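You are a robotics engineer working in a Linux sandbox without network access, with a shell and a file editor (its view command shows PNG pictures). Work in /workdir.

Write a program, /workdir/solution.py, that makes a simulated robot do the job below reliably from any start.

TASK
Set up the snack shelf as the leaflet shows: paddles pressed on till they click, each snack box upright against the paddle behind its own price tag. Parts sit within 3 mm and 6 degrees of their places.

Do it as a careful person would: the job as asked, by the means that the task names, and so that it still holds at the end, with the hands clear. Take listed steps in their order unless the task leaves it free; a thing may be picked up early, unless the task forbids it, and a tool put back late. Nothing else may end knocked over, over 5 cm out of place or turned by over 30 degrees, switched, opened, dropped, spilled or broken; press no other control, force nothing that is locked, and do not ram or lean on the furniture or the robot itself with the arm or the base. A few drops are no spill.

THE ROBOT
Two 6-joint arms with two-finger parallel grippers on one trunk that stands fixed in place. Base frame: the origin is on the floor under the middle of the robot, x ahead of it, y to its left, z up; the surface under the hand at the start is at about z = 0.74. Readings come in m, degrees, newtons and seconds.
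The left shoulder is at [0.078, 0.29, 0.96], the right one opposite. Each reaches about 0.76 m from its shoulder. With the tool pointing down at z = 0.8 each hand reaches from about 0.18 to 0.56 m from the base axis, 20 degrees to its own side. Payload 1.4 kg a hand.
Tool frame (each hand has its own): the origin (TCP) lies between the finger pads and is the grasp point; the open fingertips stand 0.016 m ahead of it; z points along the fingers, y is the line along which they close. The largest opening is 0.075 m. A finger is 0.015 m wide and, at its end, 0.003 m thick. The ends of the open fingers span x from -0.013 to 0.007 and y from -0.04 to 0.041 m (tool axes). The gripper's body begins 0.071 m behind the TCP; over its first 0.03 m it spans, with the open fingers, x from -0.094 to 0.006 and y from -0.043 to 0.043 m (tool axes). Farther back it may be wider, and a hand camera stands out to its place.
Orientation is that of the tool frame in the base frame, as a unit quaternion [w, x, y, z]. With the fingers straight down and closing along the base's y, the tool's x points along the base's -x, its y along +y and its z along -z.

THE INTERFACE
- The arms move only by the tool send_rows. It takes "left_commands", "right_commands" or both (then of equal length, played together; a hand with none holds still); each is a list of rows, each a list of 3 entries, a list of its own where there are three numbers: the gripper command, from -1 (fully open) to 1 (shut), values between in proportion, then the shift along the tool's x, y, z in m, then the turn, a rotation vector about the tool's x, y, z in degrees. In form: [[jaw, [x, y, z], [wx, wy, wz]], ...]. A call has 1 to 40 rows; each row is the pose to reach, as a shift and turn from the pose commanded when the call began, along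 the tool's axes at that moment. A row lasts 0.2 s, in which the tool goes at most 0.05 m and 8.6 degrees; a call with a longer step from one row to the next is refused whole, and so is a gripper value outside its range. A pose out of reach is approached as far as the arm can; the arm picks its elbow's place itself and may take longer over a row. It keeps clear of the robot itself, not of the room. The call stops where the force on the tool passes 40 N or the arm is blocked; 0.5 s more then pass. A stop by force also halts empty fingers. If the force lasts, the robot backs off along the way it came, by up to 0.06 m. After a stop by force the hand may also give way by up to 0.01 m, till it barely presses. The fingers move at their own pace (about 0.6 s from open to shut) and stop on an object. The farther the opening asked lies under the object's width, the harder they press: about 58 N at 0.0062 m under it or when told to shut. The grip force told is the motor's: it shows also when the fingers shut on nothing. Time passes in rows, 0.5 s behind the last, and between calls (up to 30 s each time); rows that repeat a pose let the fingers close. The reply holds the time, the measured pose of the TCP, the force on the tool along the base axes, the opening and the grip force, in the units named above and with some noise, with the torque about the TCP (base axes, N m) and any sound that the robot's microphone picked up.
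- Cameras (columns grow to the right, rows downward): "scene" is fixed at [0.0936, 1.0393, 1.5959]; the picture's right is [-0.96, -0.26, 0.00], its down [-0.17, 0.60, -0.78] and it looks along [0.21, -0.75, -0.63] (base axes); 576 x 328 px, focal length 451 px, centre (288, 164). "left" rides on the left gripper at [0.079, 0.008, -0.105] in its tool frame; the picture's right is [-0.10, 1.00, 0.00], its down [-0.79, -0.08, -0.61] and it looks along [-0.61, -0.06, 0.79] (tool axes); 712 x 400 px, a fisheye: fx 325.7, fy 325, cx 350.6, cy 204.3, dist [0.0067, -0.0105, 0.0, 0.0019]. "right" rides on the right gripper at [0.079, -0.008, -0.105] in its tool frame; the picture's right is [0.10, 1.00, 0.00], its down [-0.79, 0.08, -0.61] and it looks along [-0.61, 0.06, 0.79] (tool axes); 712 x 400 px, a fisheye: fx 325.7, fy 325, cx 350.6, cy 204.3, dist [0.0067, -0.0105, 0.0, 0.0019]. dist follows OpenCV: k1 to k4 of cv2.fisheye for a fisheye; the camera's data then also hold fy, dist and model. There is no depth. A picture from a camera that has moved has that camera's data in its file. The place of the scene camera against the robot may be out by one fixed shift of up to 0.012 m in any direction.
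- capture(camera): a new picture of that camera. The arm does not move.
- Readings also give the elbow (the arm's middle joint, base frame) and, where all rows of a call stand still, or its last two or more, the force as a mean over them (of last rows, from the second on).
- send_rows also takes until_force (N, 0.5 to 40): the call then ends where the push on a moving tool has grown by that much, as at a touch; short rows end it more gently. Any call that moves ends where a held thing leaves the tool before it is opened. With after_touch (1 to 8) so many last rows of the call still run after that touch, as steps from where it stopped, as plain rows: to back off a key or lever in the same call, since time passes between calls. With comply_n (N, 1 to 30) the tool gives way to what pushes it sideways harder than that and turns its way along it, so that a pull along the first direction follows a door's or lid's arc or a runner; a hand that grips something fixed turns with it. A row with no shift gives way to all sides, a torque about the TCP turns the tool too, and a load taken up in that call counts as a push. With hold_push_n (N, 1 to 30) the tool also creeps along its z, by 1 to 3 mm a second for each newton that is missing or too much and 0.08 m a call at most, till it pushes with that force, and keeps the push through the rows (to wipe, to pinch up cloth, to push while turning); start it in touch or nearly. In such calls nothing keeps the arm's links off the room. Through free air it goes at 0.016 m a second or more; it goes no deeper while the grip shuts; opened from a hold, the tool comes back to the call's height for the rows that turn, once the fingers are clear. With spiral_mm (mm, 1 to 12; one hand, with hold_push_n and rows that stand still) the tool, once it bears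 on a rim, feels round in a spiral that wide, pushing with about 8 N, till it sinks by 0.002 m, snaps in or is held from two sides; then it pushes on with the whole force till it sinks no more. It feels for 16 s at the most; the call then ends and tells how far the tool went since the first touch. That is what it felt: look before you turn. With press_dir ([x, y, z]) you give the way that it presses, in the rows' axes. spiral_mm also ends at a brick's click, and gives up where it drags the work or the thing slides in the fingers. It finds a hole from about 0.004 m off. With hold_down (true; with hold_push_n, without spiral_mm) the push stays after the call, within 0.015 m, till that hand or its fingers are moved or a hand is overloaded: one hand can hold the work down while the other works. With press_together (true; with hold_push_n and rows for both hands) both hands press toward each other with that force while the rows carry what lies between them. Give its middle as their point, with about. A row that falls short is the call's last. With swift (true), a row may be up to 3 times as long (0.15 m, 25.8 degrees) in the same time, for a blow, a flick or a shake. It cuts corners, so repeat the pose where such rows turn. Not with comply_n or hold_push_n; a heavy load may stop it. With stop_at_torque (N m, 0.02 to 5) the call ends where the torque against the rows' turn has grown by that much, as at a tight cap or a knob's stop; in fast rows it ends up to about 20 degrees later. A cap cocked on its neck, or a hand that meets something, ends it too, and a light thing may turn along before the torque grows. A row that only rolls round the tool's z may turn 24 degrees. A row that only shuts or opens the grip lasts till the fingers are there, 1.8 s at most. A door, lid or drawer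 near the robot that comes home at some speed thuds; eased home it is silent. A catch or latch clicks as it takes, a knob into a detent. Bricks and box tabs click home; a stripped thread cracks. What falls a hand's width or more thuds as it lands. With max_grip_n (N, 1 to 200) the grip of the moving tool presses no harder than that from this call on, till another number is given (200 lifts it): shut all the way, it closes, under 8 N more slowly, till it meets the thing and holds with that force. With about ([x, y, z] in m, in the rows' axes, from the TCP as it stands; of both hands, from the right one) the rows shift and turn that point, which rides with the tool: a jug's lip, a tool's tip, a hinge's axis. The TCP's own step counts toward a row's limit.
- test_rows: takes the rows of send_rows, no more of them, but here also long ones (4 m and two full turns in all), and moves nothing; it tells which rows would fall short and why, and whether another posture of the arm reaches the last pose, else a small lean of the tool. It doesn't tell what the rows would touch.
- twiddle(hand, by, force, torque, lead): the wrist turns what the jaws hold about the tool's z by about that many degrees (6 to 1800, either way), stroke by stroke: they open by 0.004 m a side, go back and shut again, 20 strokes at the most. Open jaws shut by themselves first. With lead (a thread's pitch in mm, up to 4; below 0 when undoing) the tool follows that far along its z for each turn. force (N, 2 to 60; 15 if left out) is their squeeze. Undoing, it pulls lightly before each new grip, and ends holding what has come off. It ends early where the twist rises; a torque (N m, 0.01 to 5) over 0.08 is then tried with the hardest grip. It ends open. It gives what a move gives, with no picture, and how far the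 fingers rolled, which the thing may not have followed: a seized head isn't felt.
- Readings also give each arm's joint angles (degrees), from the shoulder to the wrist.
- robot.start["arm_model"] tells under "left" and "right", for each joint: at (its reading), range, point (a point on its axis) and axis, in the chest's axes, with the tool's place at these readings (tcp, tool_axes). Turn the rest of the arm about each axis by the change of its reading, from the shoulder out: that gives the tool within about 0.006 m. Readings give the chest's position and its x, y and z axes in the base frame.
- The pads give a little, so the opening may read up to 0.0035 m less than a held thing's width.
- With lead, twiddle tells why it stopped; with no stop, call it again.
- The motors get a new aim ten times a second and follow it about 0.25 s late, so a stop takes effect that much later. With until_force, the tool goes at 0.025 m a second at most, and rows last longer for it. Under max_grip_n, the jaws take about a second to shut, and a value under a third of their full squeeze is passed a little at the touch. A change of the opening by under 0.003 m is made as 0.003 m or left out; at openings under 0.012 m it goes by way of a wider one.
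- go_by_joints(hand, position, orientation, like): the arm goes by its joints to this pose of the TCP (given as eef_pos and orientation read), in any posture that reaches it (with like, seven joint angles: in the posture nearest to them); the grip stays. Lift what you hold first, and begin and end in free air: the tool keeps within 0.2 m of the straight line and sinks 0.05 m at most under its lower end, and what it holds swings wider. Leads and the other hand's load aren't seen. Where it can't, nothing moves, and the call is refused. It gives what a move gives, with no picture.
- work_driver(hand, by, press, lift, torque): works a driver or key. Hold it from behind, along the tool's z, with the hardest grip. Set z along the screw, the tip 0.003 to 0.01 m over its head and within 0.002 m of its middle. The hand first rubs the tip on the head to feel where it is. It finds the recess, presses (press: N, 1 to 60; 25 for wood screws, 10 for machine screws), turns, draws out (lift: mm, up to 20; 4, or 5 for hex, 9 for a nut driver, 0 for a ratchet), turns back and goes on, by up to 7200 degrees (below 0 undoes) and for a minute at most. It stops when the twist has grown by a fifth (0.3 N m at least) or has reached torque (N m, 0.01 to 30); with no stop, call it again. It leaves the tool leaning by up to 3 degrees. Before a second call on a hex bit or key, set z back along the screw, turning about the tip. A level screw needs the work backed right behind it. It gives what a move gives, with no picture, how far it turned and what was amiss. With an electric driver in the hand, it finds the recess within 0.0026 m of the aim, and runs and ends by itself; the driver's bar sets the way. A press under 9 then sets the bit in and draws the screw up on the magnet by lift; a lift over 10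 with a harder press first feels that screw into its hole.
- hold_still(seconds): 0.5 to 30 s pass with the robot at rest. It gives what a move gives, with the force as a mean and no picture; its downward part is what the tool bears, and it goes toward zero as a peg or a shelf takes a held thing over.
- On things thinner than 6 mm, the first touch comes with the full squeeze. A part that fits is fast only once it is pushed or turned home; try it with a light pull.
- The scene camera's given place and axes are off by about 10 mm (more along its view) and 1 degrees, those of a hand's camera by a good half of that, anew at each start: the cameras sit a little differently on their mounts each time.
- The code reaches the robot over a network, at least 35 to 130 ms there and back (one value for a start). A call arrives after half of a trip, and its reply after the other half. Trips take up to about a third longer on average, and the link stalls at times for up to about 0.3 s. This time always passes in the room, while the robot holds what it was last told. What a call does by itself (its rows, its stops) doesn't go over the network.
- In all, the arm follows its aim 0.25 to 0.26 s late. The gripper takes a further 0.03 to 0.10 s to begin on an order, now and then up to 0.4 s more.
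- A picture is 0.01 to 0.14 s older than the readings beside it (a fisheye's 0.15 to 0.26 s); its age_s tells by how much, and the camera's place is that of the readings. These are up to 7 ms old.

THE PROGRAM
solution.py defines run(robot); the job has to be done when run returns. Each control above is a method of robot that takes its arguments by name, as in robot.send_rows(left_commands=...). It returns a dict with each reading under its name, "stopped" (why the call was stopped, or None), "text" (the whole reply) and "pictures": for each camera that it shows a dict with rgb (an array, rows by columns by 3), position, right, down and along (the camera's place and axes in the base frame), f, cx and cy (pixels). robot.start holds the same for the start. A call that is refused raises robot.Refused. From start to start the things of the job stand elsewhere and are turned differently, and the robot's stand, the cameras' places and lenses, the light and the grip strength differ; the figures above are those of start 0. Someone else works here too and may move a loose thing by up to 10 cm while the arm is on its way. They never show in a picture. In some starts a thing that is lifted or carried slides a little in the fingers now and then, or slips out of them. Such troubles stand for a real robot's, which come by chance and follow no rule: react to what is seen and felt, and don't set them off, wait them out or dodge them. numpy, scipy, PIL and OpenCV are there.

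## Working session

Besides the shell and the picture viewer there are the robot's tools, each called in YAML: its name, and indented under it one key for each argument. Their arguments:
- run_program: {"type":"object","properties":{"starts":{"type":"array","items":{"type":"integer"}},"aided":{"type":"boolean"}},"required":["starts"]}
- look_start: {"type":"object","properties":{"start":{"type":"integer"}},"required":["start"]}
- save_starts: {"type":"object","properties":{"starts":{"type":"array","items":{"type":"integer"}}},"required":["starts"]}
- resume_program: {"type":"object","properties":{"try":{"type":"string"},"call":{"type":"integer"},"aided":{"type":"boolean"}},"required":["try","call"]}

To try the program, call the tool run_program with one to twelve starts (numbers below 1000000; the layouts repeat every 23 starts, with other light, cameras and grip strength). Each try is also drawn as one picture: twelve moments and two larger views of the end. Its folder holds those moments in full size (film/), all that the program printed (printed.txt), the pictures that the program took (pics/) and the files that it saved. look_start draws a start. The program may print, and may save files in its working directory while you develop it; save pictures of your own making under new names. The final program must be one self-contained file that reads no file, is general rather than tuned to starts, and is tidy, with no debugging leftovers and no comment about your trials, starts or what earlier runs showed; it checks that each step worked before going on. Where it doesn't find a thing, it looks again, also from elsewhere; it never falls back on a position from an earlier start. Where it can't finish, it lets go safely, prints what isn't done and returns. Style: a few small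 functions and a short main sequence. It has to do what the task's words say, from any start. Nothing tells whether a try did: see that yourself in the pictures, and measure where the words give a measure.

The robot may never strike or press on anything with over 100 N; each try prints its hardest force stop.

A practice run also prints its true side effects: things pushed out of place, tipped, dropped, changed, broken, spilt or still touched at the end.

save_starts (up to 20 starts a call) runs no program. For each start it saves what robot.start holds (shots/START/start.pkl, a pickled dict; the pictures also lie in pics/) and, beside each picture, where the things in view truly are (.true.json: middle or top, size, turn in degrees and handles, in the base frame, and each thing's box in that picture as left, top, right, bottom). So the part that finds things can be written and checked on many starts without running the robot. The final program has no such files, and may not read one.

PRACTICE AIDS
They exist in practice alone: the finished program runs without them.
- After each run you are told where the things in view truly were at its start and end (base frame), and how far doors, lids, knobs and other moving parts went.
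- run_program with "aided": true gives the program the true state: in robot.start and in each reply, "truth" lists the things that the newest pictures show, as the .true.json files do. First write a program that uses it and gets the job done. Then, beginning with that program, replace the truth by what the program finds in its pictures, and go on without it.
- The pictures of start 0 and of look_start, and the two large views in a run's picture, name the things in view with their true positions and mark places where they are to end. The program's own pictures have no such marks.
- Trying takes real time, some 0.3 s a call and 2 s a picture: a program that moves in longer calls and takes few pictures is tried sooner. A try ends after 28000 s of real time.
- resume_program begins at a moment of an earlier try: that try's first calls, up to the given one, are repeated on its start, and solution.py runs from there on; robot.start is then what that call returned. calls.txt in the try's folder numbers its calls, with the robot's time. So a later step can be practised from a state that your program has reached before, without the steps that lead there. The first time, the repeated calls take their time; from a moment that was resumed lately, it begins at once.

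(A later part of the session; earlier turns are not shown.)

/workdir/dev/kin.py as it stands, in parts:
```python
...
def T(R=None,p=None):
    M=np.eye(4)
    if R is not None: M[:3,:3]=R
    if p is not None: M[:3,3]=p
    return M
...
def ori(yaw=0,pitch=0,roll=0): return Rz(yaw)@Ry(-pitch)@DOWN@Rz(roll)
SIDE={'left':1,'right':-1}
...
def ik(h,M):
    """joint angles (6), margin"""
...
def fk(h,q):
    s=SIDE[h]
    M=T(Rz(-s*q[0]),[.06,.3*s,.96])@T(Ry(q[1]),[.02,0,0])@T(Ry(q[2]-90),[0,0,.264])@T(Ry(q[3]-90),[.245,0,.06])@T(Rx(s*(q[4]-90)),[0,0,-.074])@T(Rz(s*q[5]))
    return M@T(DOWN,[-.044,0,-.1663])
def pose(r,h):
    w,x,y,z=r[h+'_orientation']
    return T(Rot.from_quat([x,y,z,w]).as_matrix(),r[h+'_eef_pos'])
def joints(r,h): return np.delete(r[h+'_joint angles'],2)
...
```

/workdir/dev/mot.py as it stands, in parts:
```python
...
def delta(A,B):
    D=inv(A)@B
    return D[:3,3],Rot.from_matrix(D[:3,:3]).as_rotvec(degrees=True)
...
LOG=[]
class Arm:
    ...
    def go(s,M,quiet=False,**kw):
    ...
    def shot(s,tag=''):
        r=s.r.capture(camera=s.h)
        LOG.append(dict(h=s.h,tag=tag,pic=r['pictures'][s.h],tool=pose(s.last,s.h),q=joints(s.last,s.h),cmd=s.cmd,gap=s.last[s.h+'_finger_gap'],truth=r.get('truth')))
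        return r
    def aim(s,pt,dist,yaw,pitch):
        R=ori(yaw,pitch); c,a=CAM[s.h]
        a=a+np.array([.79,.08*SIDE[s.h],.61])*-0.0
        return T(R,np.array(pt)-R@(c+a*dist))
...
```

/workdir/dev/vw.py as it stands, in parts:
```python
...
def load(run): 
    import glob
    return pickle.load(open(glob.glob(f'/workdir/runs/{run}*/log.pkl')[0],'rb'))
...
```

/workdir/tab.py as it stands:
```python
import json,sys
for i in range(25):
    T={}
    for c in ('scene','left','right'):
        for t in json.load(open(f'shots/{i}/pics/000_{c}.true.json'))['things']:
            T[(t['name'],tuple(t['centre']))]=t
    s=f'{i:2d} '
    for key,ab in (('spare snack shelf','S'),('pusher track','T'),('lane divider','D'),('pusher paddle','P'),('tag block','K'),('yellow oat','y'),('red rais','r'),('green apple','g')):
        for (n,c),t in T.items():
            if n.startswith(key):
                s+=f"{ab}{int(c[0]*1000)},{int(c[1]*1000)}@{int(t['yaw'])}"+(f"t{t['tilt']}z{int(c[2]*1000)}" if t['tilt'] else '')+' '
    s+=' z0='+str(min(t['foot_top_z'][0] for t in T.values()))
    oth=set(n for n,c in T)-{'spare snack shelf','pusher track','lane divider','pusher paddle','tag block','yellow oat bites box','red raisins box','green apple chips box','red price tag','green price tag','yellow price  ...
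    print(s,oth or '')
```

View /workdir/start0/pics/000_scene.png

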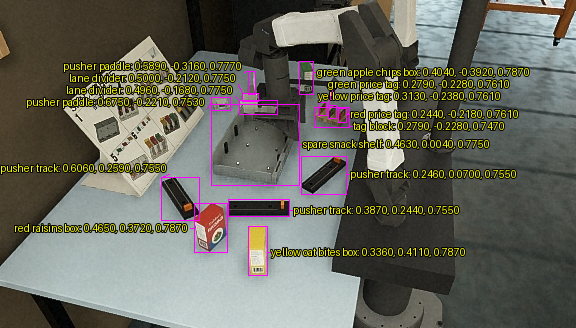

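```bash
cd /workdir; python3 tab.py | head -150; cat dev/vw.py dev/kerr.py dev/fing.py; cat shots/0/pics/000_scene.true.json | head -c 3000
```

```text
 0 S463,4@-90 T387,244@104 T246,70@154 T606,259@48 D496,-168@-85 D500,-212@-85 P675,-221@33t90z753 P589,-316@-72 P409,-291@-98 K279,-228@-106 y336,411@-74 r465,372@-108 g404,-392@-63  z0=0.74 
 1 S520,57@-89 T312,310@159 T540,285@-105 T597,404@-104 D485,-143@-76 D495,-186@-76 P670,-322@-59 P467,-309@-102 P533,-304@-85 K366,-275@-74 y447,505@-98 r554,520@153 g331,-382@-155  z0=0.74 
 2 S495,-3@-90 T346,206@84 T578,316@-2 T255,366@-172 D372,-193@-75 D383,-236@-75 P700,-305@-104 P609,-283@-74 P447,-422@-110t90z753 K405,-315@-90 y450,317@-81 r421,416@-55 g270,-388@-68  z0=0.74 
 3 S529,-57@-94 T331,62@-131 T641,200@-27 T521,210@3 D492,-234@-91 D491,-278@-91 P669,-333@-83 P535,-344@-97 P543,-454@-84 K345,-354@-53 y439,408@-69 r449,304@-106 g460,-436@-115  z0=0.74 
 4 S490,-90@-87 T483,136@-67 T642,-99@175 T297,214@176 D517,-278@-88 D518,-322@-88 P743,-378@-61 P537,-385@-66 P504,-499@-64 K399,-417@-82 y490,246@88 r631,208@-122 g389,-511@9  z0=0.74 
 5 S418,-92@-172 T234,196@137 T643,325@13 T603,149@139 D492,-236@-88 D493,-280@-88 P655,-312@-103 P536,-398@-67 P449,-448@-88 K325,-340@-95 y459,265@131 r469,424@82 g352,-427@-89  z0=0.74 
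 6 S518,-10@-86 T335,-59@164 T289,193@-55 T508,220@-127 D488,-236@-118 D467,-275@-118 P699,-398@-57 P602,-318@-77 P590,-494@-117 K440,-374@-81 y363,383@-79 r498,348@-178 g429,-472@-111  z0=0.74 
 7 S461,107@-96 T347,353@112 T581,358@82 T565,481@101 D508,-87@-77 D518,-130@-77 P676,-269@137t90z753 P589,-224@-73 P543,-360@143t90z753 K474,-224@-84 y357,539@-82 r527,568@-5 g341,-278@-123  z0=0.74 
 8 S471,-111@-95 T278,-102@174 T502,119@75 T435,218@-74 D520,-299@-84 D525,-343@-84 P660,-442@-68t90z753 P551,-420@-59 P494,-446@-88 K351,-371@-80 y428,352@-118 r517,341@-107 g452,-527@-159  z0=0.74 
 9 S493,-131@5 T318,46@-88 T581,242@-172 T311,209@7 D457,-279@-101 D448,-322@-101 P637,-305@37t90z753 P541,-402@1t90z753 P529,-505@-109 K448,-406@-95 y448,293@-80 r507,328@-90 g428,-542@-60  z0=0.74 
10 S425,123@-92 T399,372@120 T289,624@67 T219,344@176 D497,-52@-86 D501,-96@-86 P685,-188@177t90z753 P552,-214@-100 P449,-309@-130 K378,-201@-105 y341,498@-93 r424,481@173 g363,-323@-67  z0=0.74 
11 S462,-104@173 T584,65@86 T356,178@13 T724,248@111 D597,-252@-91 D597,-296@-91 P641,-453@-111 P561,-420@-62 P420,-528@-92 K336,-378@-79 y435,306@22 r507,328@-90 g483,-397@-78  z0=0.74 
12 S508,-134@14 T573,89@-85 T557,186@-106 T459,418@76 D458,-298@-87 D461,-342@-87 P637,-388@14t90z753 P483,-430@-105 P522,-505@-77 y412,276@-83 r483,299@8 g421,-524@41  z0=0.74 {'divider rack'}
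13 S494,-62@-84 T521,173@86 T332,21@170 T653,278@-175 D457,-256@-93 D455,-300@-93 P600,-322@-88 P596,-392@-92 P564,-473@-53 K455,-365@-90 y341,393@-54 r396,273@-97 g479,-493@-78  z0=0.74 
14 S493,94@-89 T424,316@118 T619,362@-29 T377,445@-80 D444,-89@-96 D439,-133@-96 P620,-172@-91 P566,-227@-72 P653,-287@-105 K445,-227@-90 y378,560@-56 r476,593@-23 g353,-320@-119  z0=0.74 
15 S524,43@-86 T545,244@-75 T327,144@12 T304,361@-79 D483,-150@-81 D490,-194@-81 P785,-196@-61 P660,-251@99t90z753 P628,-338@-62 K455,-265@-90 y405,491@-113 r614,432@-71 g371,-356@-42  z0=0.74 
16 S550,13@-74 T305,147@-15 T471,246@-76 T476,352@-94 D408,-190@-98 D402,-234@-98 P623,-348@-124 P553,-273@-111 P573,-434@-118 K449,-325@-93 y353,336@-96 r608,384@-91 g447,-465@56  z0=0.74 
17 S539,-48@-92 T519,142@85 T487,216@-90 T273,178@29 D451,-231@-82 D457,-274@-82 P640,-438@-130t90z753 P617,-347@-93 P454,-493@-89 K416,-361@-87 y527,292@-118 r643,389@94 g311,-430@60  z0=0.74 
18 S524,143@-71 T288,158@-171 T419,378@-121 T559,510@-11 D593,-58@-99 D587,-102@-99 P633,-207@88t90z753 P517,-196@-107 P549,-333@-94t90z753 K342,-141@-89 y313,492@-4 r467,519@-109 g385,-338@147  z0=0.74 
19 S441,-41@-92 T587,-98@7 T264,-66@-157 T352,171@64 D350,-223@-96 D346,-267@-96 P613,-414@45t90z753 P566,-305@-126 P509,-456@-89 y465,281@-120 r549,306@-55 g394,-463@-80  z0=0.74 {'divider rack'}
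20 S477,54@-100 T409,243@-91 T420,307@-93 T274,499@-32 D378,-142@-95 D374,-186@-95 P630,-263@-70 P571,-196@-87 P528,-380@-161t90z753 K415,-270@-84 y418,390@-115 r472,505@-63 g314,-295@-115  z0=0.74 
21 S477,5@-92 T491,203@-105 T259,212@159 T435,324@-95 D385,-190@-93 D382,-233@-93 P629,-326@117t90z753 P454,-306@-95 P503,-433@-135t90z753 y392,464@162 r573,415@-57 g339,-434@-134  z0=0.74 {'divider rack'}
22 S470,48@-89 T280,312@-2 T239,-18@-47 T295,540@-25 D519,-145@-86 D523,-189@-86 P594,-273@72t90z753 P498,-260@-108 P560,-379@-104 K402,-269@-95 y427,383@-78 r460,529@167 g420,-410@-66  z0=0.74 
23 S463,4@-90 T387,244@104 T246,70@154 T606,259@48 D496,-168@-85 D500,-212@-85 P675,-221@33t90z753 P589,-316@-72 P409,-291@-98 K278,-228@-106 y336,411@-74 r465,371@-108 g404,-392@-63  z0=0.74 
24 S520,57@-89 T312,310@159 T540,285@-105 T597,404@-104 D485,-143@-76 D495,-186@-76 P670,-322@-59 P467,-309@-102 P533,-304@-85 K366,-275@-74 y447,505@-98 r554,520@153 g331,-382@-155  z0=0.74 
import pickle, cv2, numpy as np, sys
def load(run): 
    import glob
    return pickle.load(open(glob.glob(f'/workdir/runs/{run}*/log.pkl')[0],'rb'))
def grid(ims,cols,out='/workdir/v/a.png',f=1):
    ims=[cv2.resize(i,None,fx=f,fy=f,interpolation=cv2.INTER_CUBIC if f>1 else cv2.INTER_AREA) if f!=1 else i for i in ims]
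    H=max(i.shape[0] for i in ims);W=max(i.shape[1] for i in ims)
    ims=[np.pad(i,((0,H-i.shape[0]),(0,W-i.shape[1]),(0,0))) for i in ims]
    while len(ims)%cols: ims.append(ims[0]*0)
    g=np.vstack([np.hstack(ims[r:r+cols]) for r in range(0,len(ims),cols)])
    cv2.imwrite(out,np.ascontiguousarray(g[:,:,::-1]))
if __name__=='__main__':
    L=load(sys.argv[1]); idx=eval(sys.argv[2]); cols=int(sys.argv[3]); f=float(sys.argv[4])
    crop=eval(sys.argv[5]) if len(sys.argv)>5 else (0,0,712,400)
    ims=[]
    for i in idx:
        im=L[i]['pic']['rgb'][crop[1]:crop[3],crop[0]:crop[2]].copy()
        cv2.putText(im,str(i),(3,12),0,.4,(255,0,255),1); ims.append(im)
    grid(ims,cols,f=f,out=sys.argv[6] if len(sys.argv)>6 else '/workdir/v/a.png')
from dims import *
from scipy.optimize import least_squares
def frames(h,q):
    s=SIDE[h]; Ms=[T(Rz(-s*q[0]),[.06,.3*s,.96])]
    for M in (T(Ry(q[1]),[.02,0,0]),T(Ry(q[2]-90),[0,0,.264]),T(Ry(q[3]-90),[.245,0,.06]),T(Rx(s*(q[4]-90)),[0,0,-.074]),T(Rz(s*q[5]))): Ms.append(Ms[-1]@M)
    return Ms
def grav(h,q):
    s=SIDE[h]; Ms=frames(h,q); ax=[[0,0,-s],[0,1,0],[0,1,0],[0,1,0],[s,0,0],[0,0,s]]
    mass=[(1,1.47,[0,0,.13]),(2,.98,[.12,0,.05]),(3,.47,[0,0,-.05]),(4,.4,[0,0,0]),(5,.75,[0,0,-.07])]
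    return np.array([sum(np.dot(Ms[j][:3,:3]@ax[j],np.cross(app(Ms[i],np.array(c))-Ms[j][:3,3],[0,0,-9.81*m])) for i,m,c in mass if i>=j) for j in range(6)])
from shp import *; from vw import *
from scipy.optimize import least_squares
np.set_printoptions(precision=1,suppress=True,linewidth=190)
# knots (x,y,z) mm
OUT=np.array([(6.5,2.5,15.5),(6.5,4,8),(6.5,5.5,0),(6.5,8,-10),(6.5,12,-22),(6.5,17,-35),(6.5,20.5,-46)])
INN=np.array([(0,0,16),(-12,0,1),(-25,0,-15),(-40,0,-34)],float)
def fpts(OUT,INN,gap):
    E=[]
    for s in (-1,1):
        for Pl in (OUT,INN):
            Q=(Pl+[0,gap*500,0])*[1,s,1]; E+=list(zip(Q[:-1],Q[1:]))
        E+=[((OUT[0]+[0,gap*500,0])*[1,s,1],(INN[0]+[0,gap*500,0])*[1,s,1])]
    n=len(E); i=np.repeat(np.arange(n),8); return points(E,i,np.tile((np.arange(8)+.5)/8,n))
def meanpic(ls):
    l=dict(ls[0]); l['pic']=dict(l['pic'],rgb=np.mean([x['pic']['rgb'] for x in ls],0)); p=Pic(l); p.free[:]=True; p.free[:2]=p.free[-2:]=False; return p
if __name__=='__main__':
  cams=[]
  for run in ('006_start0','006_start16'):
    L=load(run)
    for h in SIDE:
        ls=[l for l in L if l['h']==h]
        cams.append([meanpic([l for l in ls if l['gap']>.074])]+[meanpic([l]) for l in ls if .03<l['gap']<.07])
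  rng=np.random.default_rng(0); ms=[]
  for ps in cams:
    p=ps[0]; X,D=fpts(OUT,INN,p.l['gap']); mu=np.zeros(3)
    for b,sd in ((8,.012),(8,.008),(5,.005),(3,.003),(2,.002),(1,.001)):
        V=mu+rng.normal(size=(1500,3))*sd; sc=score(p,inv(p.mount@exb(np.c_[V,V*0])),X,D,b); mu=V[np.argsort(-sc)[:8]].mean(0)
    ms.append(np.r_[mu*1e3,0,0,0]); print(mu*1e3,sc.max())
  x=np.r_[OUT.ravel(),INN.ravel(),np.ravel(ms)]; x0=x.copy(); a,b=OUT.size,OUT.size+INN.size
  def pr(x,c,p):
    X,D=fpts(x[:a].reshape(-1,3),x[a:b].reshape(-1,3),p.l['gap']); return pn(inv(p.mount@ex(x[b+6*c:b+6*c+6]*1e-3)),X,D)
  for sig in (4,3,2,1.5,1,1):
    obs=[]
    for c,ps in enumerate(cams):
        for p in ps: uv,n=pr(x,c,p); r,w=matchp(p,uv,n,sig,np.zeros(len(uv))); obs.append((c,p,uv+n*r[:,None],n,np.sqrt(w)))
    def res(x): return np.concatenate([((pr(x,c,p)[0]-t)*n).sum(1)*w for c,p,t,n,w in obs]+[(x-x0)[:b]*np.r_[np.tile([.3,.02,5],len(OUT)),np.tile([.02,.3,5],len(INN))],(x[b:].reshape(-1,6)*[.03,.03,.02,.05,.05,.05]).ravel(),[(x[0]-6.5)*10]])
    s=least_squares(res,x,loss='cauchy',f_scale=.5*sig,max_nfev=15); x=s.x
  print(x[:b].reshape(-1,3).round(1).tolist(),x[b:].reshape(-1,6),np.median(abs(s.fun))*100)
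  grid([draw(type('P',(),dict(rgb=cams[c][k].rgb)),[pr(x,c,cams[c][k])[0]],3,(150,140,560,340)) for c,k in ((0,0),(3,2))],1)
{"time_s": 0.0, "things": [{"name": "spare snack shelf", "centre": [0.463, 0.004, 0.775], "size": [0.274, 0.188, 0.07], "yaw": -90.0, "tilt": 0, "foot_top_z": [0.74, 0.81], "box": [211, 104, 299, 185]}, {"name": "lane divider", "centre": [0.496, -0.168, 0.775], "size": [0.003, 0.168, 0.062], "yaw": -85.0, "tilt": 0, "foot_top_z": [0.744, 0.806], "box": [239, 100, 277, 114]}, {"name": "lane divider", "centre": [0.5, -0.212, 0.775], "size": [0.003, 0.168, 0.062], "yaw": -85.0, "tilt": 0, "foot_top_z": [0.744, 0.806], "box": [242, 93, 258, 101]}, {"name": "pusher track", "centre": [0.387, 0.244, 0.755], "size": [0.042, 0.16, 0.03], "yaw": 104.0, "tilt": 0, "foot_top_z": [0.74, 0.77], "box": [228, 199, 289, 216]}, {"name": "yellow price tag", "centre": [0.313, -0.238, 0.761], "size": [0.05, 0.004, 0.034], "yaw": -106.0, "tilt": 0, "foot_top_z": [0.744, 0.778], "box": [318, 102, 326, 115]}, {"name": "yellow oat bites box", "centre": [0.336, 0.411, 0.787], "size": [0.066, 0.036, 0.095], "yaw": -74.0, "tilt": 0, "foot_top_z": [0.74, 0.835], "box": [248, 226, 267, 275]}, {"name": "pusher track", "centre": [0.246, 0.07, 0.755], "size": [0.042, 0.16, 0.03], "yaw": 154.0, "tilt": 0, "foot_top_z": [0.74, 0.77], "box": [301, 156, 346, 194]}, {"name": "red price tag", "centre": [0.244, -0.218, 0.761], "size": [0.05, 0.004, 0.034], "yaw": -106.0, "tilt": 0, "foot_top_z": [0.744, 0.778], "box": [338, 108, 346, 122]}, {"name": "red raisins box", "centre": [0.465, 0.372, 0.787], "size": [0.066, 0.036, 0.095], "yaw": -108.0, "tilt": 0, "foot_top_z": [0.74, 0.835], "box": [194, 203, 227, 252]}, {"name": "pusher track", "centre": [0.606, 0.259, 0.755], "size": [0.042,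 0.16, 0.03], "yaw": 48.0, "tilt": 0, "foot_top_z": [0.74, 0.77], "box": [161, 177, 199, 220]}, {"name": "green price tag", "centre": [0.279, -0.228, 0.761], "size": [0.05, 0.004, 0.034], "yaw": -106.0, "tilt": 0, "foot_top_z": [0.744, 0.778], "box": [328, 105, 336, 118]}, {"name": "green apple chips box", "centre": [0.404, -0.392, 0.787], "size": [0.066, 0.036, 0.095], "yaw": -63.0, "tilt": 0, "foot_top_z": [0.74, 0.835], "box": [299, 61, 313, 94]}, {"name": "pusher paddle", "centre": [0.675, -0.221, 0.753], "size": [0.054, 0.026, 0.075], "yaw": 33.0, "tilt": 90, "foot_top_z": [0.74, 0.766], "box": [211, 97, 230, 110]}, {"name": "pusher paddle", "centre": [0.589, -0.316, 0.777], "size": [0.054, 0.026, 0.075], "yaw": -72.0, "tilt": 0, "foot_top_z": [0.74, 0.815], "box": [248, 71, 255, 94]}, {"name": "pusher paddle", "centre": [0.409, -0.291, 0.777], "size": [0.054, 0.026, 0.075], "yaw": -98.0, "tilt": 0, "foot_top_z": [0.74, 0.815]}, {"name": "tag block", "centre": [0.279, -0.228, 0.747], "size": [0.068, 0.096, 0.014], "yaw": -106.0, "tilt": 0, "foot_top_z": [0.74, 0.754], "box": [314, 107, 349, 127]}]}
```

```bash
cd /workdir; python3 -c "
import sys; sys.path.insert(0,'dev')
from vw import *
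for r in ('004_start0','005_start0'):
    L=load(r)
    for i,l in enumerate(L): print(r,i,l['h'],l['tag'],l['tool'][:3,3].round(3))
"; python3 dev/vw.py 005_start0 "range(0,12)" 3 0.75
```

```text
Traceback (most recent call last):
  File "<string>", line 5, in <module>
    L=load(r)
  File "/workdir/dev/vw.py", line 4, in load
    return pickle.load(open(glob.glob(f'/workdir/runs/{run}*/log.pkl')[0],'rb'))
                            ~~~~~~~~~~~~~~~~~~~~~~~~~~~~~~~~~~~~~~~~~~^^^
IndexError: list index out of range
```

View /workdir/v/a.png

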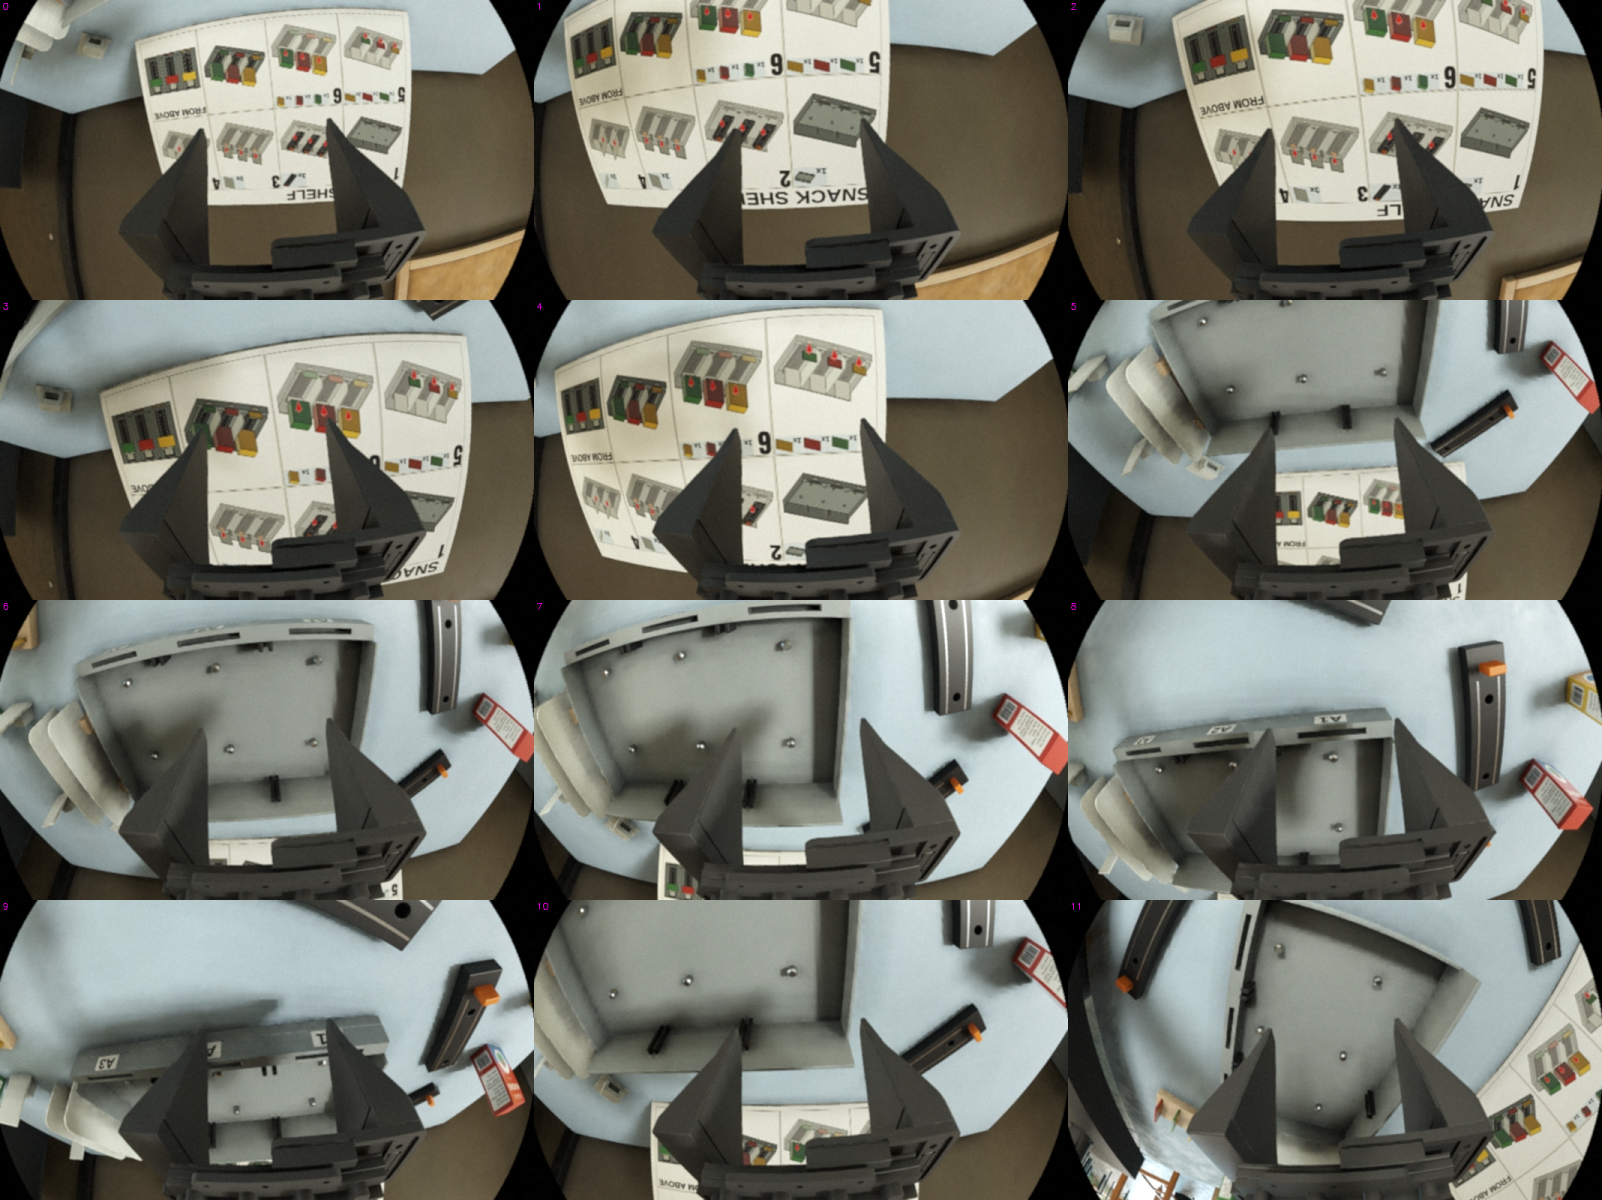

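```bash
cd /workdir; python3 -c "
import sys; sys.path.insert(0,'dev')
from vw import *
L=load('005_start0'); print(len(L))
"; python3 dev/vw.py 005_start0 "range(12,24)" 3 0.75
```

```text
28
```

View /workdir/v/a.png

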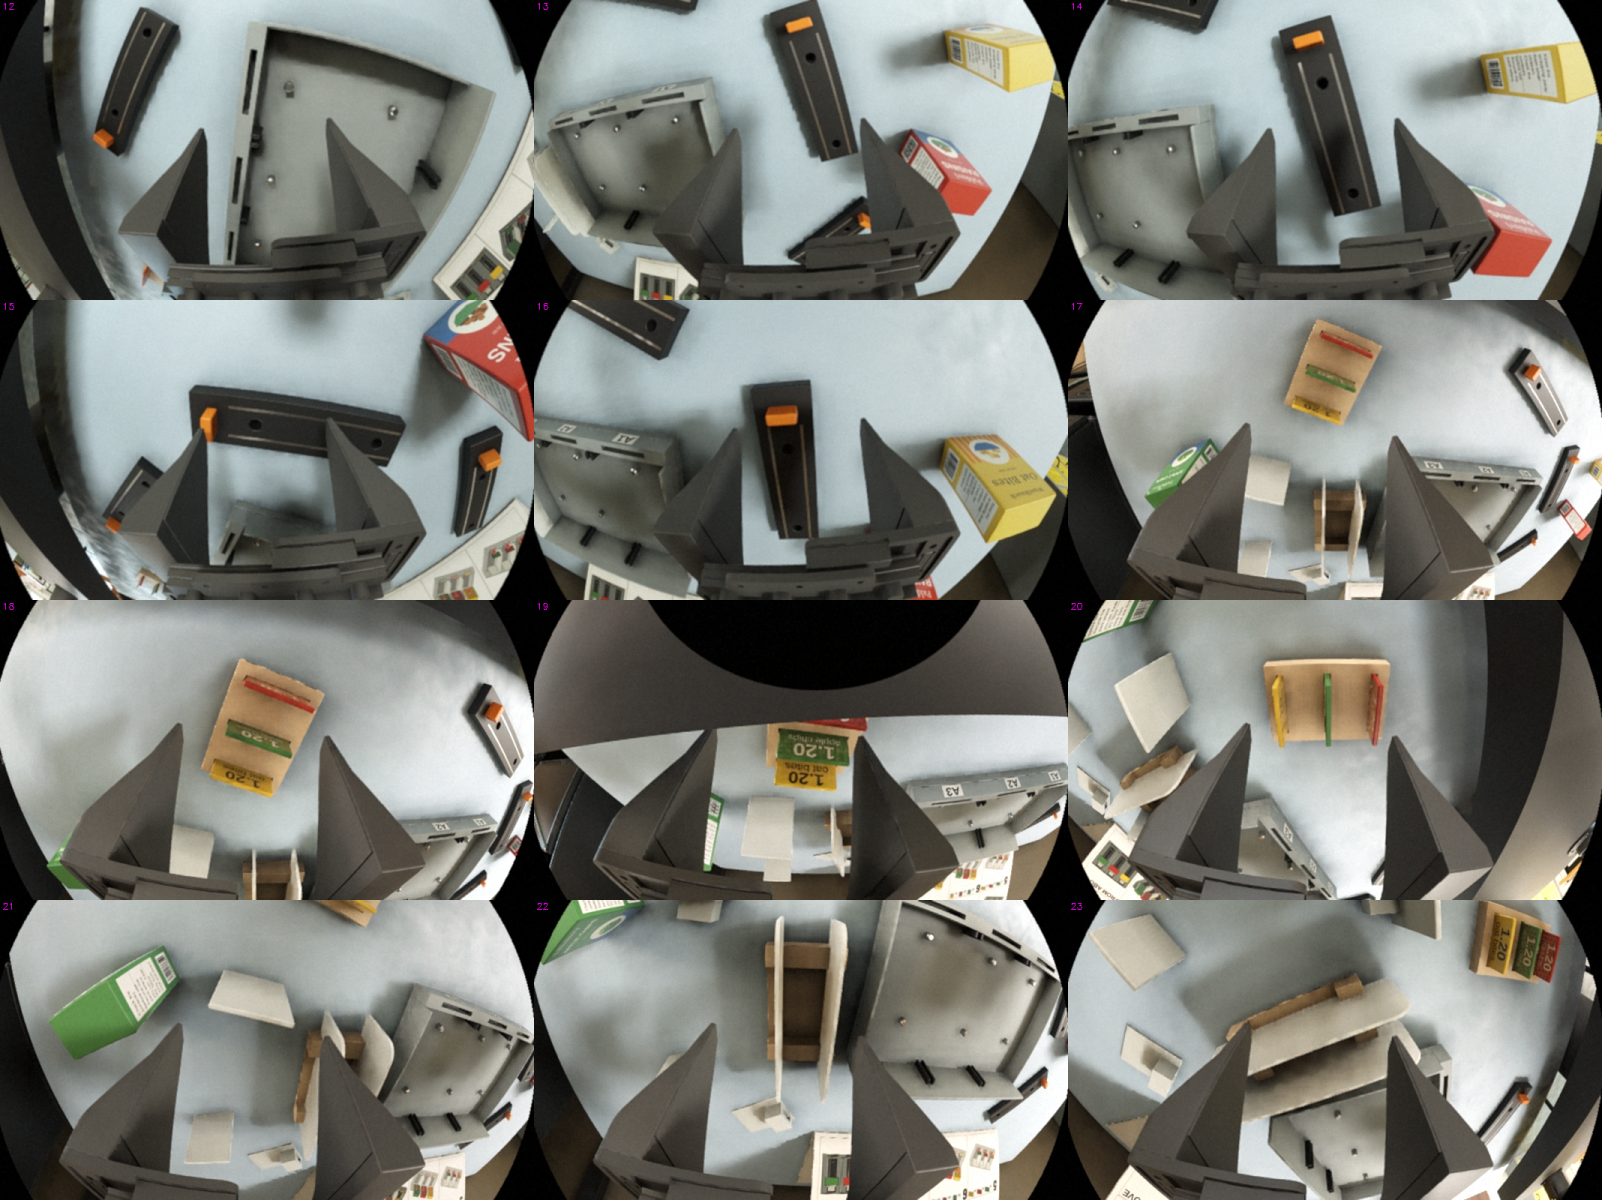

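```bash
cd /workdir; cat solution.py; ls runs/007_start0; head -c 2500 runs/007_start0/printed.txt; python3 -c "
import pickle
s=pickle.load(open('shots/0/start.pkl','rb')); print(s.keys()); print(s['text'][:1500])"
```

```text
import sys; sys.path.insert(0,'/workdir/dev')
from mot import *
def run(robot):
    rng=np.random.default_rng(1)
    a=Arm(robot,'left'); h='left'
    M=T(ori(-10,8),[.455,.03,.86]); a.go(M); q0=ik(h,M)[0]
    for j in range(6):
        for d in (4,1,0,-1,-4,-1,0):
            q=q0.copy(); q[j]+=d*(1 if j else .7); a.go(fk(h,q),quiet=True); a.shot(f'j{j}')
    for k in range(8):
        a.go(fk(h,q0+rng.choice([-3,3],6)),quiet=True); a.go(M,quiet=True); a.shot('plain')
        amp=np.array([1.2,2.5,2.5,2.5,2.2,2.5]); n=(6,10)[k%2]
        Ms=[]
        for i in range(n): Ms+=[fk(h,q0+amp*(1-i/n*.6)*(-1)**i*[1,1,-1,1,1,1])]*2
        a.send(Ms+[M]*2); a.shot(f'dith{n}')
    for k in range(12):
        a.go(M@T(p=[0,-.001*k,0]),quiet=True); a.shot('ystep')
    dump()
calls.txt
film
film.png
log.pkl
pics
printed.txt
solution.py
left go [0.455 0.03  0.86 ] err [-2.9  3.2  2.5] dq [-0.6 -0.4  0.4  0.8 -1.1  0.6] None [-8.6, 6.4, -2.5]
dict_keys(['stopped', 'text', 'time_s', 'left_eef_pos', 'left_orientation', 'left_wrist_force', 'left_torque', 'left_finger_gap', 'left_gripper_force', 'left_joint angles', 'left_elbow', 'right_eef_pos', 'right_orientation', 'right_wrist_force', 'right_torque', 'right_finger_gap', 'right_gripper_force', 'right_joint angles', 'right_elbow', 'chest position', 'chest axes', 'pictures', 'arm_model'])
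time_s: 0.0
left_eef_pos: [0.2999, 0.1465, 0.9606]
left_orientation: [0.003, 0.006, 1.0, 0.002]
left_wrist_force: [0.0, -0.4, 0.0]
left_torque: [-0.02, 0.02, 0.04]
left_finger_gap: 0.0749
left_gripper_force: 0.1
left_joint angles: [28.6, 11.1, 0.0, 96.7, 72.0, 90.3, 27.9]
left_elbow: [0.1219, 0.266, 1.2191]
right_eef_pos: [0.279, -0.4334, 0.9901]
right_orientation: [-0.011, 0.006, 1.0, -0.002]
right_wrist_force: [-0.3, 0.3, -0.7]
right_torque: [-0.01, 0.01, -0.01]
right_finger_gap: 0.0749
right_gripper_force: 0.0
right_joint angles: [-26.5, 6.0, 0.0, 96.3, 78.9, 90.8, -25.9]
right_elbow: [0.1021, -0.3209, 1.223]
chest position: [-0.0002, -0.0002, 0.9598]
chest axes: [[1.0, 0.0, 0.0], [0.0, 1.0, 0.0], [0.0, 0.0, 1.0]]
```

```bash
cd /workdir; cat > dev/rec.py <<'EOF'
"""dev only: records every call of the robot"""
import pickle, time
class Rec:
    def __init__(s,robot):
        s._r=robot; s.start=robot.start; s.Refused=robot.Refused; s.calls=[('start',{},robot.start)]
    def __getattr__(s,name):
        f=getattr(s._r,name)
        def g(**kw):
            r=f(**kw); s.calls.append((name,kw,r)); return r
        return g
    def dump(s): pickle.dump(s.calls,open('calls.pkl','wb'))
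EOF
cat > solution.py <<'EOF'
import sys; sys.path.insert(0,'/workdir/dev')
from mot import *
from rec import Rec
def both(robot,A,qs,n=1):
    rows={}
    for h in SIDE:
        M=fk(h,qs[h]); d,w=delta(A[h].cmd,M); rows[h+'_commands']=[[-1,d.tolist(),w.tolist()]]*n; A[h].cmd=M
    r=robot.send_rows(**rows)
    for h in SIDE: A[h].last=r
    return r
def run(robot):
    robot=Rec(robot); rng=np.random.default_rng(1); D=[]
    A={h:Arm(robot,h) for h in SIDE}
    for x,y,z,p in ((.40,.16,.90,5),(.60,.2,.92,35)):
        q0={}
        for h in SIDE:
            M=T(ori(-15*SIDE[h],p),[x,y*SIDE[h],z]); A[h].go(M); q0[h]=ik(h,M)[0]
        u={h:q0[h].copy() for h in SIDE}; sg={h:rng.choice([-1,1],6) for h in SIDE}; amp=np.array([1,3.5,3,2,2,2])
        for k in range(60):
            for h in SIDE:
                sg[h]=np.where(abs(u[h]-q0[h])>amp,-np.sign(u[h]-q0[h]),sg[h])
                u[h]=u[h]+sg[h]*amp*rng.choice([.05,.1,.15,.3],6)
            r=both(robot,A,u,2)
            for h in SIDE: D.append((h,p,u[h].copy(),joints(r,h),pose(r,h),r[h+'_wrist_force'],r[h+'_torque']))
    pickle.dump(D,open('fr.pkl','wb'))
    if robot.start['left_eef_pos'][1]<.147 and robot.start['left_eef_pos'][1]>.146:
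        l,r=A['left'],A['right']
        for yaw,roll in ((0,0),(60,0),(100,0),(-60,0)):
            l.go(T(ori(yaw,0,roll),[.36,.10,.93]))
            for d,p in ((.24,62),(.26,45)):
                r.go(r.aim([.36,.10,1.03],d,85,p+0)); r.shot('hand'); LOG[-1]['other']=pose(r.last,'left')
        dump()
EOF
```

```text
(no output)
```

```bash
cd /workdir; python3 -c "
import sys; sys.path.insert(0,'dev')
from mot import *
class R: pass
a=Arm.__new__(Arm); a.h='right'
for d,p in ((.24,62),(.26,45),(.3,55),(.28,50)):
  for yaw in (85,70):
    M=a.aim([.36,.10,1.03],d,yaw,p); print(M[:3,3].round(3),ik('right',M))
for yaw in (0,60,100,-60,-100): print(ik('left',T(ori(yaw,0,0),[.36,.10,.93])))
"
```

```text
[ 0.357 -0.006  1.01 ] (array([ 30.39252354,   2.01735425, 112.40411432,  18.13191084,
        43.96352661, -33.45645907]), np.float64(36.963526607575666))
[ 0.33  -0.002  1.01 ] (array([ 38.36950917,  -8.74677889, 125.00971239,   5.72088466,
        62.4157614 , -16.12803649]), np.float64(44.99028760958471))
[ 0.356 -0.027  1.045] (array([ 32.82563302,   7.69302824,  88.12144174,  52.66638553,
        56.04580027, -42.32584648]), np.float64(30.33361446865718))
[ 0.324 -0.022  1.045] (array([ 40.0225936 ,  -2.98968896, 100.9014873 ,  41.18835453,
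        69.30998089, -22.1893977 ]), np.float64(41.811645469555295))
[ 0.355 -0.068  1.021] (array([ 23.02781165,  -0.61925999, 106.78619719,  39.96801911,
        43.69050992, -47.13582227]), np.float64(36.690509918240956))
[ 0.312 -0.061  1.021] (array([ 32.16695955, -16.3793424 , 122.92290367,  25.01539967,
        59.83862255, -24.01017538]), np.float64(47.07709632543039))
[ 0.356 -0.048  1.034] (array([ 28.04959922,   2.87514164,  97.85193584,  46.25145117,
        50.0515957 , -44.65220449]), np.float64(36.748548834140514))
[ 0.318 -0.042  1.034] (array([ 36.36720191, -10.1192279 , 112.15204101,  33.18980516,
        64.89441476, -23.15143793]), np.float64(49.81019483992833))
(array([30.17352003, 28.65122971, 79.97053898, 71.37823131, 90.        ,
       30.17352003]), np.float64(11.621768686658072))
(array([26.69229579, 20.15765792, 92.15963418, 67.6827079 , 90.        ,
       86.69229579]), np.float64(15.317292104330235))
(array([ 28.1857936 ,  13.95456313, 100.29272096,  65.7527159 ,
        90.        , 128.1857936 ]), np.float64(-15.1857935964656))
(array([ 36.4813286 ,  29.25799019,  79.05530148,  71.68670833,
        90.        , -23.5186714 ]), np.float64(11.313291671387532))
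(array([ 39.77069864,  24.59886151,  85.93317052,  69.46796797,
        90.        , -60.22930136]), np.float64(13.532032033331959))
```

```bash
cd /workdir; python3 - <<'EOF'
s=open('solution.py').read()
s=s.replace("((0,0),(60,0),(100,0),(-60,0))","((0,0),(40,0),(80,0),(-45,0),(-90,0))").replace("((.24,62),(.26,45))","((.30,55),(.29,62))").replace("[.36,.10,1.03]","[.36,.10,1.0]")
s=s.replace("        l,r=A['left'],A['right']\n","        l,r=A['left'],A['right']; r.go(T(ori(0,0),[.36,-.2,1.0]))\n")
open('solution.py','w').write(s)
EOF
```

```text
(no output)
```

run_program:
  starts: [0,3]
  aided: true

```text
start 0: the program ran to its end; ended at 159 s after 149 calls; force stops 0; side effects: none; picture: runs/008_start0/film.png
truly, at the start (base frame, m): spare snack shelf middle [0.463, 0.004, 0.775], turned -90.0 degrees; lane divider middle [0.496, -0.168, 0.775], turned -85.0 degrees; lane divider middle [0.5, -0.212, 0.775], turned -85.0 degrees; pusher track middle [0.387, 0.244, 0.755], turned 104.0 degrees; yellow price tag middle [0.313, -0.238, 0.761], turned -106.0 degrees; yellow oat bites box middle [0.336, 0.411, 0.787], turned -74.0 degrees; pusher track middle [0.246, 0.07, 0.755], turned 154.0 degrees; red price tag middle [0.244, -0.218, 0.761], turned -106.0 degrees; red raisins box middle [0.465, 0.372, 0.787], turned -108.0 degrees; pusher track middle [0.606, 0.259, 0.755], turned 48.0 degrees; green price tag middle [0.279, -0.228, 0.761], turned -106.0 degrees; green apple chips box middle [0.404, -0.392, 0.787], turned -63.0 degrees; pusher paddle middle [0.675, -0.221, 0.753], turned 33.0 degrees; pusher paddle middle [0.589, -0.316, 0.777], turned -72.0 degrees; pusher paddle middle [0.409, -0.291, 0.777], turned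 -98.0 degrees; tag block middle [0.279, -0.228, 0.747], turned -106.0 degrees
truly, at the end (base frame, m): spare snack shelf middle [0.463, 0.004, 0.775], turned -90.0 degrees; lane divider middle [0.496, -0.168, 0.775], turned -85.0 degrees; lane divider middle [0.5, -0.212, 0.775], turned -85.0 degrees; pusher track middle [0.387, 0.244, 0.755], turned 104.0 degrees; yellow price tag middle [0.313, -0.238, 0.761], turned -106.0 degrees; yellow oat bites box middle [0.336, 0.411, 0.787], turned -74.0 degrees; pusher track middle [0.246, 0.07, 0.755], turned 154.0 degrees; red price tag middle [0.244, -0.218, 0.761], turned -106.0 degrees; red raisins box middle [0.465, 0.372, 0.787], turned -108.0 degrees; pusher track middle [0.606, 0.259, 0.755], turned 48.0 degrees; green price tag middle [0.279, -0.228, 0.761], turned -106.0 degrees; green apple chips box middle [0.404, -0.392, 0.787], turned -63.0 degrees; pusher paddle middle [0.675, -0.221, 0.753], turned 33.0 degrees; pusher paddle middle [0.589, -0.316, 0.777], turned -72.0 degrees; pusher paddle middle [0.409, -0.291, 0.777], turned -98.0 degrees; divider rack middle [0.498, -0.19, 0.75], turned 5.0 degrees
left go [0.4  0.16 0.9 ] err [-6.9  1.   3.1] dq [ 0.2 -0.8  0.7  1.  -0.1  1.1] None [-8.2, 2.8, -2.3]
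right go [ 0.4  -0.16  0.9 ] err [-8.3 -1.7  0.5] dq [ 0.2 -0.9  1.4  0.5 -0.4 -0.8] None [-8.5, -3.5, -0.9]
left go [0.6  0.2  0.92] err [-7.5  0.7  7.2] dq [ 0.3 -1.5  0.6  1.5  0.9  0.7] None [-8.7, 0.7, -1.1]
right go [ 0.6  -0.2   0.92] err [-6.6 -3.5  4.8] dq [-0.  -1.3  0.7  1.3  0.8  0.6] None [-13.3, -1.3, -2.2]
UNREACHABLE [ 0.36 -0.2   1.  ] [16.20902493 19.46207212 77.15129717 83.38663071 90.         16.20902493]
left go [0.36 0.1  0.93] err [ 3.9 -3.9 -6.6] dq [-0.1  1.5 -0.8 -0.8 -1.  -1.1] None [9.2, -4.8, 1.4]
right go [ 0.355 -0.068  0.991] err [ 4.4 -4.4 -3.6] dq [-0.5  1.  -0.9  0.9  1.2  1. ] None [6.6, 1.3, 2.6]
right go [ 0.356 -0.056  0.972] err [ 3.5 -3.  -3.3] dq [-0.1  0.8 -1.3  2.2  1.5 -1. ] None [5.0, 0.7, 1.0]
left go [0.36 0.1  0.93] err [-2.4 -3.7 -5.3] dq [ 0.5  1.8 -1.2  0.9 -0.7 -1.2] None [8.7, -6.0, 0.8]
right go [ 0.355 -0.068  0.991] err [ 0.4  0.6 -6.4] dq [-0.4  0.9  1.  -1.6 -1.3  1. ] None [0.5, 0.4, -3.5]
right go [ 0.356 -0.056  0.972] err [ 3.  -3.1 -2.3] dq [-0.1  0.6 -1.1  2.1  1.2 -1.3] None [5.0, 1.2, 1.7]
left go [0.36 0.1  0.93] err [-1.7 -2.9 -4.3] dq [ 0.1  1.7 -1.3  0.9 -0.7 -1.5] None [6.3, -4.2, 1.7]
right go [ 0.355 -0.068  0.991] err [-0.9 -0.1 -7. ] dq [-0.4  0.8  1.  -1.2 -1.2  0.7] None [-2.5, 0.1, -5.0]
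right go [ 0.356 -0.056  0.972] err [ 3.  -3.3 -2.7] dq [-0.2  0.6 -1.   1.9  1.2 -1.3] None [4.8, -1.0, 2.2]
left go [0.36 0.1  0.93] err [-1.6  2.2  3.4] dq [-0.5 -1.4  1.2 -0.5 -0.5  1.1] None [-7.5, 5.8, -2.7]
right go [ 0.355 -0.068  0.991] err [ 1.   0.4 -5.6] dq [-0.4  0.7  1.  -1.6 -1.   0.9] None [-0.8, -0.3, -2.8]
right go [ 0.356 -0.056  0.972] err [ 3.  -3.3 -3.4] dq [-0.2  0.5 -0.8  1.7  1.3 -1.3] None [3.8, 0.9, 1.2]
left go [0.36 0.1  0.93] err [ 0.9  1.7 -6.4] dq [-0.6  1.7 -0.8  0.6 -0.5  1. ] None [8.1, -4.6, 1.1]
right go [ 0.355 -0.068  0.991] err [ 0.8  1.2 -5.7] dq [-0.4  0.7  1.2 -2.1 -1.2  1.1] None [-1.1, -1.5, -3.7]
right go [ 0.356 -0.056  0.972] err [ 2.8 -3.1 -1.9] dq [ 0.   0.5 -1.2  2.2  1.5 -1.1] None [5.1, 0.5, 2.6]

start 3: the program ran to its end; ended at 123 s after 124 calls; force stops 0; side effects: none; picture: runs/008_start3/film.png
truly, at the start (base frame, m): spare snack shelf middle [0.529, -0.057, 0.775], turned -94.0 degrees; lane divider middle [0.492, -0.234, 0.775], turned -91.0 degrees; lane divider middle [0.491, -0.278, 0.775], turned -91.0 degrees; pusher track middle [0.331, 0.062, 0.755], turned -131.0 degrees; yellow price tag middle [0.374, -0.333, 0.761], turned -53.0 degrees; yellow oat bites box middle [0.439, 0.408, 0.787], turned -69.0 degrees; pusher track middle [0.641, 0.2, 0.755], turned -27.0 degrees; red price tag middle [0.316, -0.376, 0.761], turned -53.0 degrees; red raisins box middle [0.449, 0.304, 0.787], turned -106.0 degrees; pusher track middle [0.521, 0.21, 0.755], turned 3.0 degrees; green price tag middle [0.345, -0.354, 0.761], turned -53.0 degrees; green apple chips box middle [0.46, -0.436, 0.787], turned -115.0 degrees; pusher paddle middle [0.669, -0.333, 0.777], turned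 -83.0 degrees; pusher paddle middle [0.535, -0.344, 0.777], turned -97.0 degrees; pusher paddle middle [0.543, -0.454, 0.777], turned -84.0 degrees; tag block middle [0.345, -0.354, 0.747], turned -53.0 degrees
truly, at the end (base frame, m): spare snack shelf middle [0.529, -0.057, 0.775], turned -94.0 degrees; lane divider middle [0.492, -0.234, 0.775], turned -91.0 degrees; lane divider middle [0.491, -0.278, 0.775], turned -91.0 degrees; pusher track middle [0.331, 0.062, 0.755], turned -131.0 degrees; yellow price tag middle [0.374, -0.333, 0.761], turned -53.0 degrees; yellow oat bites box middle [0.439, 0.408, 0.787], turned -69.0 degrees; pusher track middle [0.641, 0.2, 0.755], turned -27.0 degrees; red price tag middle [0.316, -0.376, 0.761], turned -53.0 degrees; red raisins box middle [0.449, 0.304, 0.787], turned -106.0 degrees; pusher track middle [0.521, 0.21, 0.755], turned 3.0 degrees; green price tag middle [0.345, -0.354, 0.761], turned -53.0 degrees; green apple chips box middle [0.46, -0.436, 0.787], turned -115.0 degrees; pusher paddle middle [0.669, -0.333, 0.777], turned -83.0 degrees; pusher paddle middle [0.535, -0.344, 0.777], turned -97.0 degrees; pusher paddle middle [0.543, -0.454, 0.777], turned -84.0 degrees; divider rack middle [0.491, -0.256, 0.75], turned -1.0 degrees
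left go [0.4  0.16 0.9 ] err [-10.2   1.6   0.8] dq [ 0.3 -1.1  1.7  0.6  0.1  1.4] None [-8.2, 3.8, -0.5]
right go [ 0.4  -0.16  0.9 ] err [-9.7 -2.9  0.1] dq [-0.  -1.2  1.9  0.3 -0.8 -1. ] None [-8.6, -2.5, -0.8]
left go [0.6  0.2  0.92] err [-8.4  1.2  1.9] dq [ 0.3 -1.3  1.3  1.   0.9  0.9] None [-11.3, 1.7, -1.2]
right go [ 0.6  -0.2   0.92] err [-9.  -0.9  4.9] dq [ 0.3 -1.6  1.2  1.4  0.9  0.8] None [-11.9, -2.1, -1.9]
```

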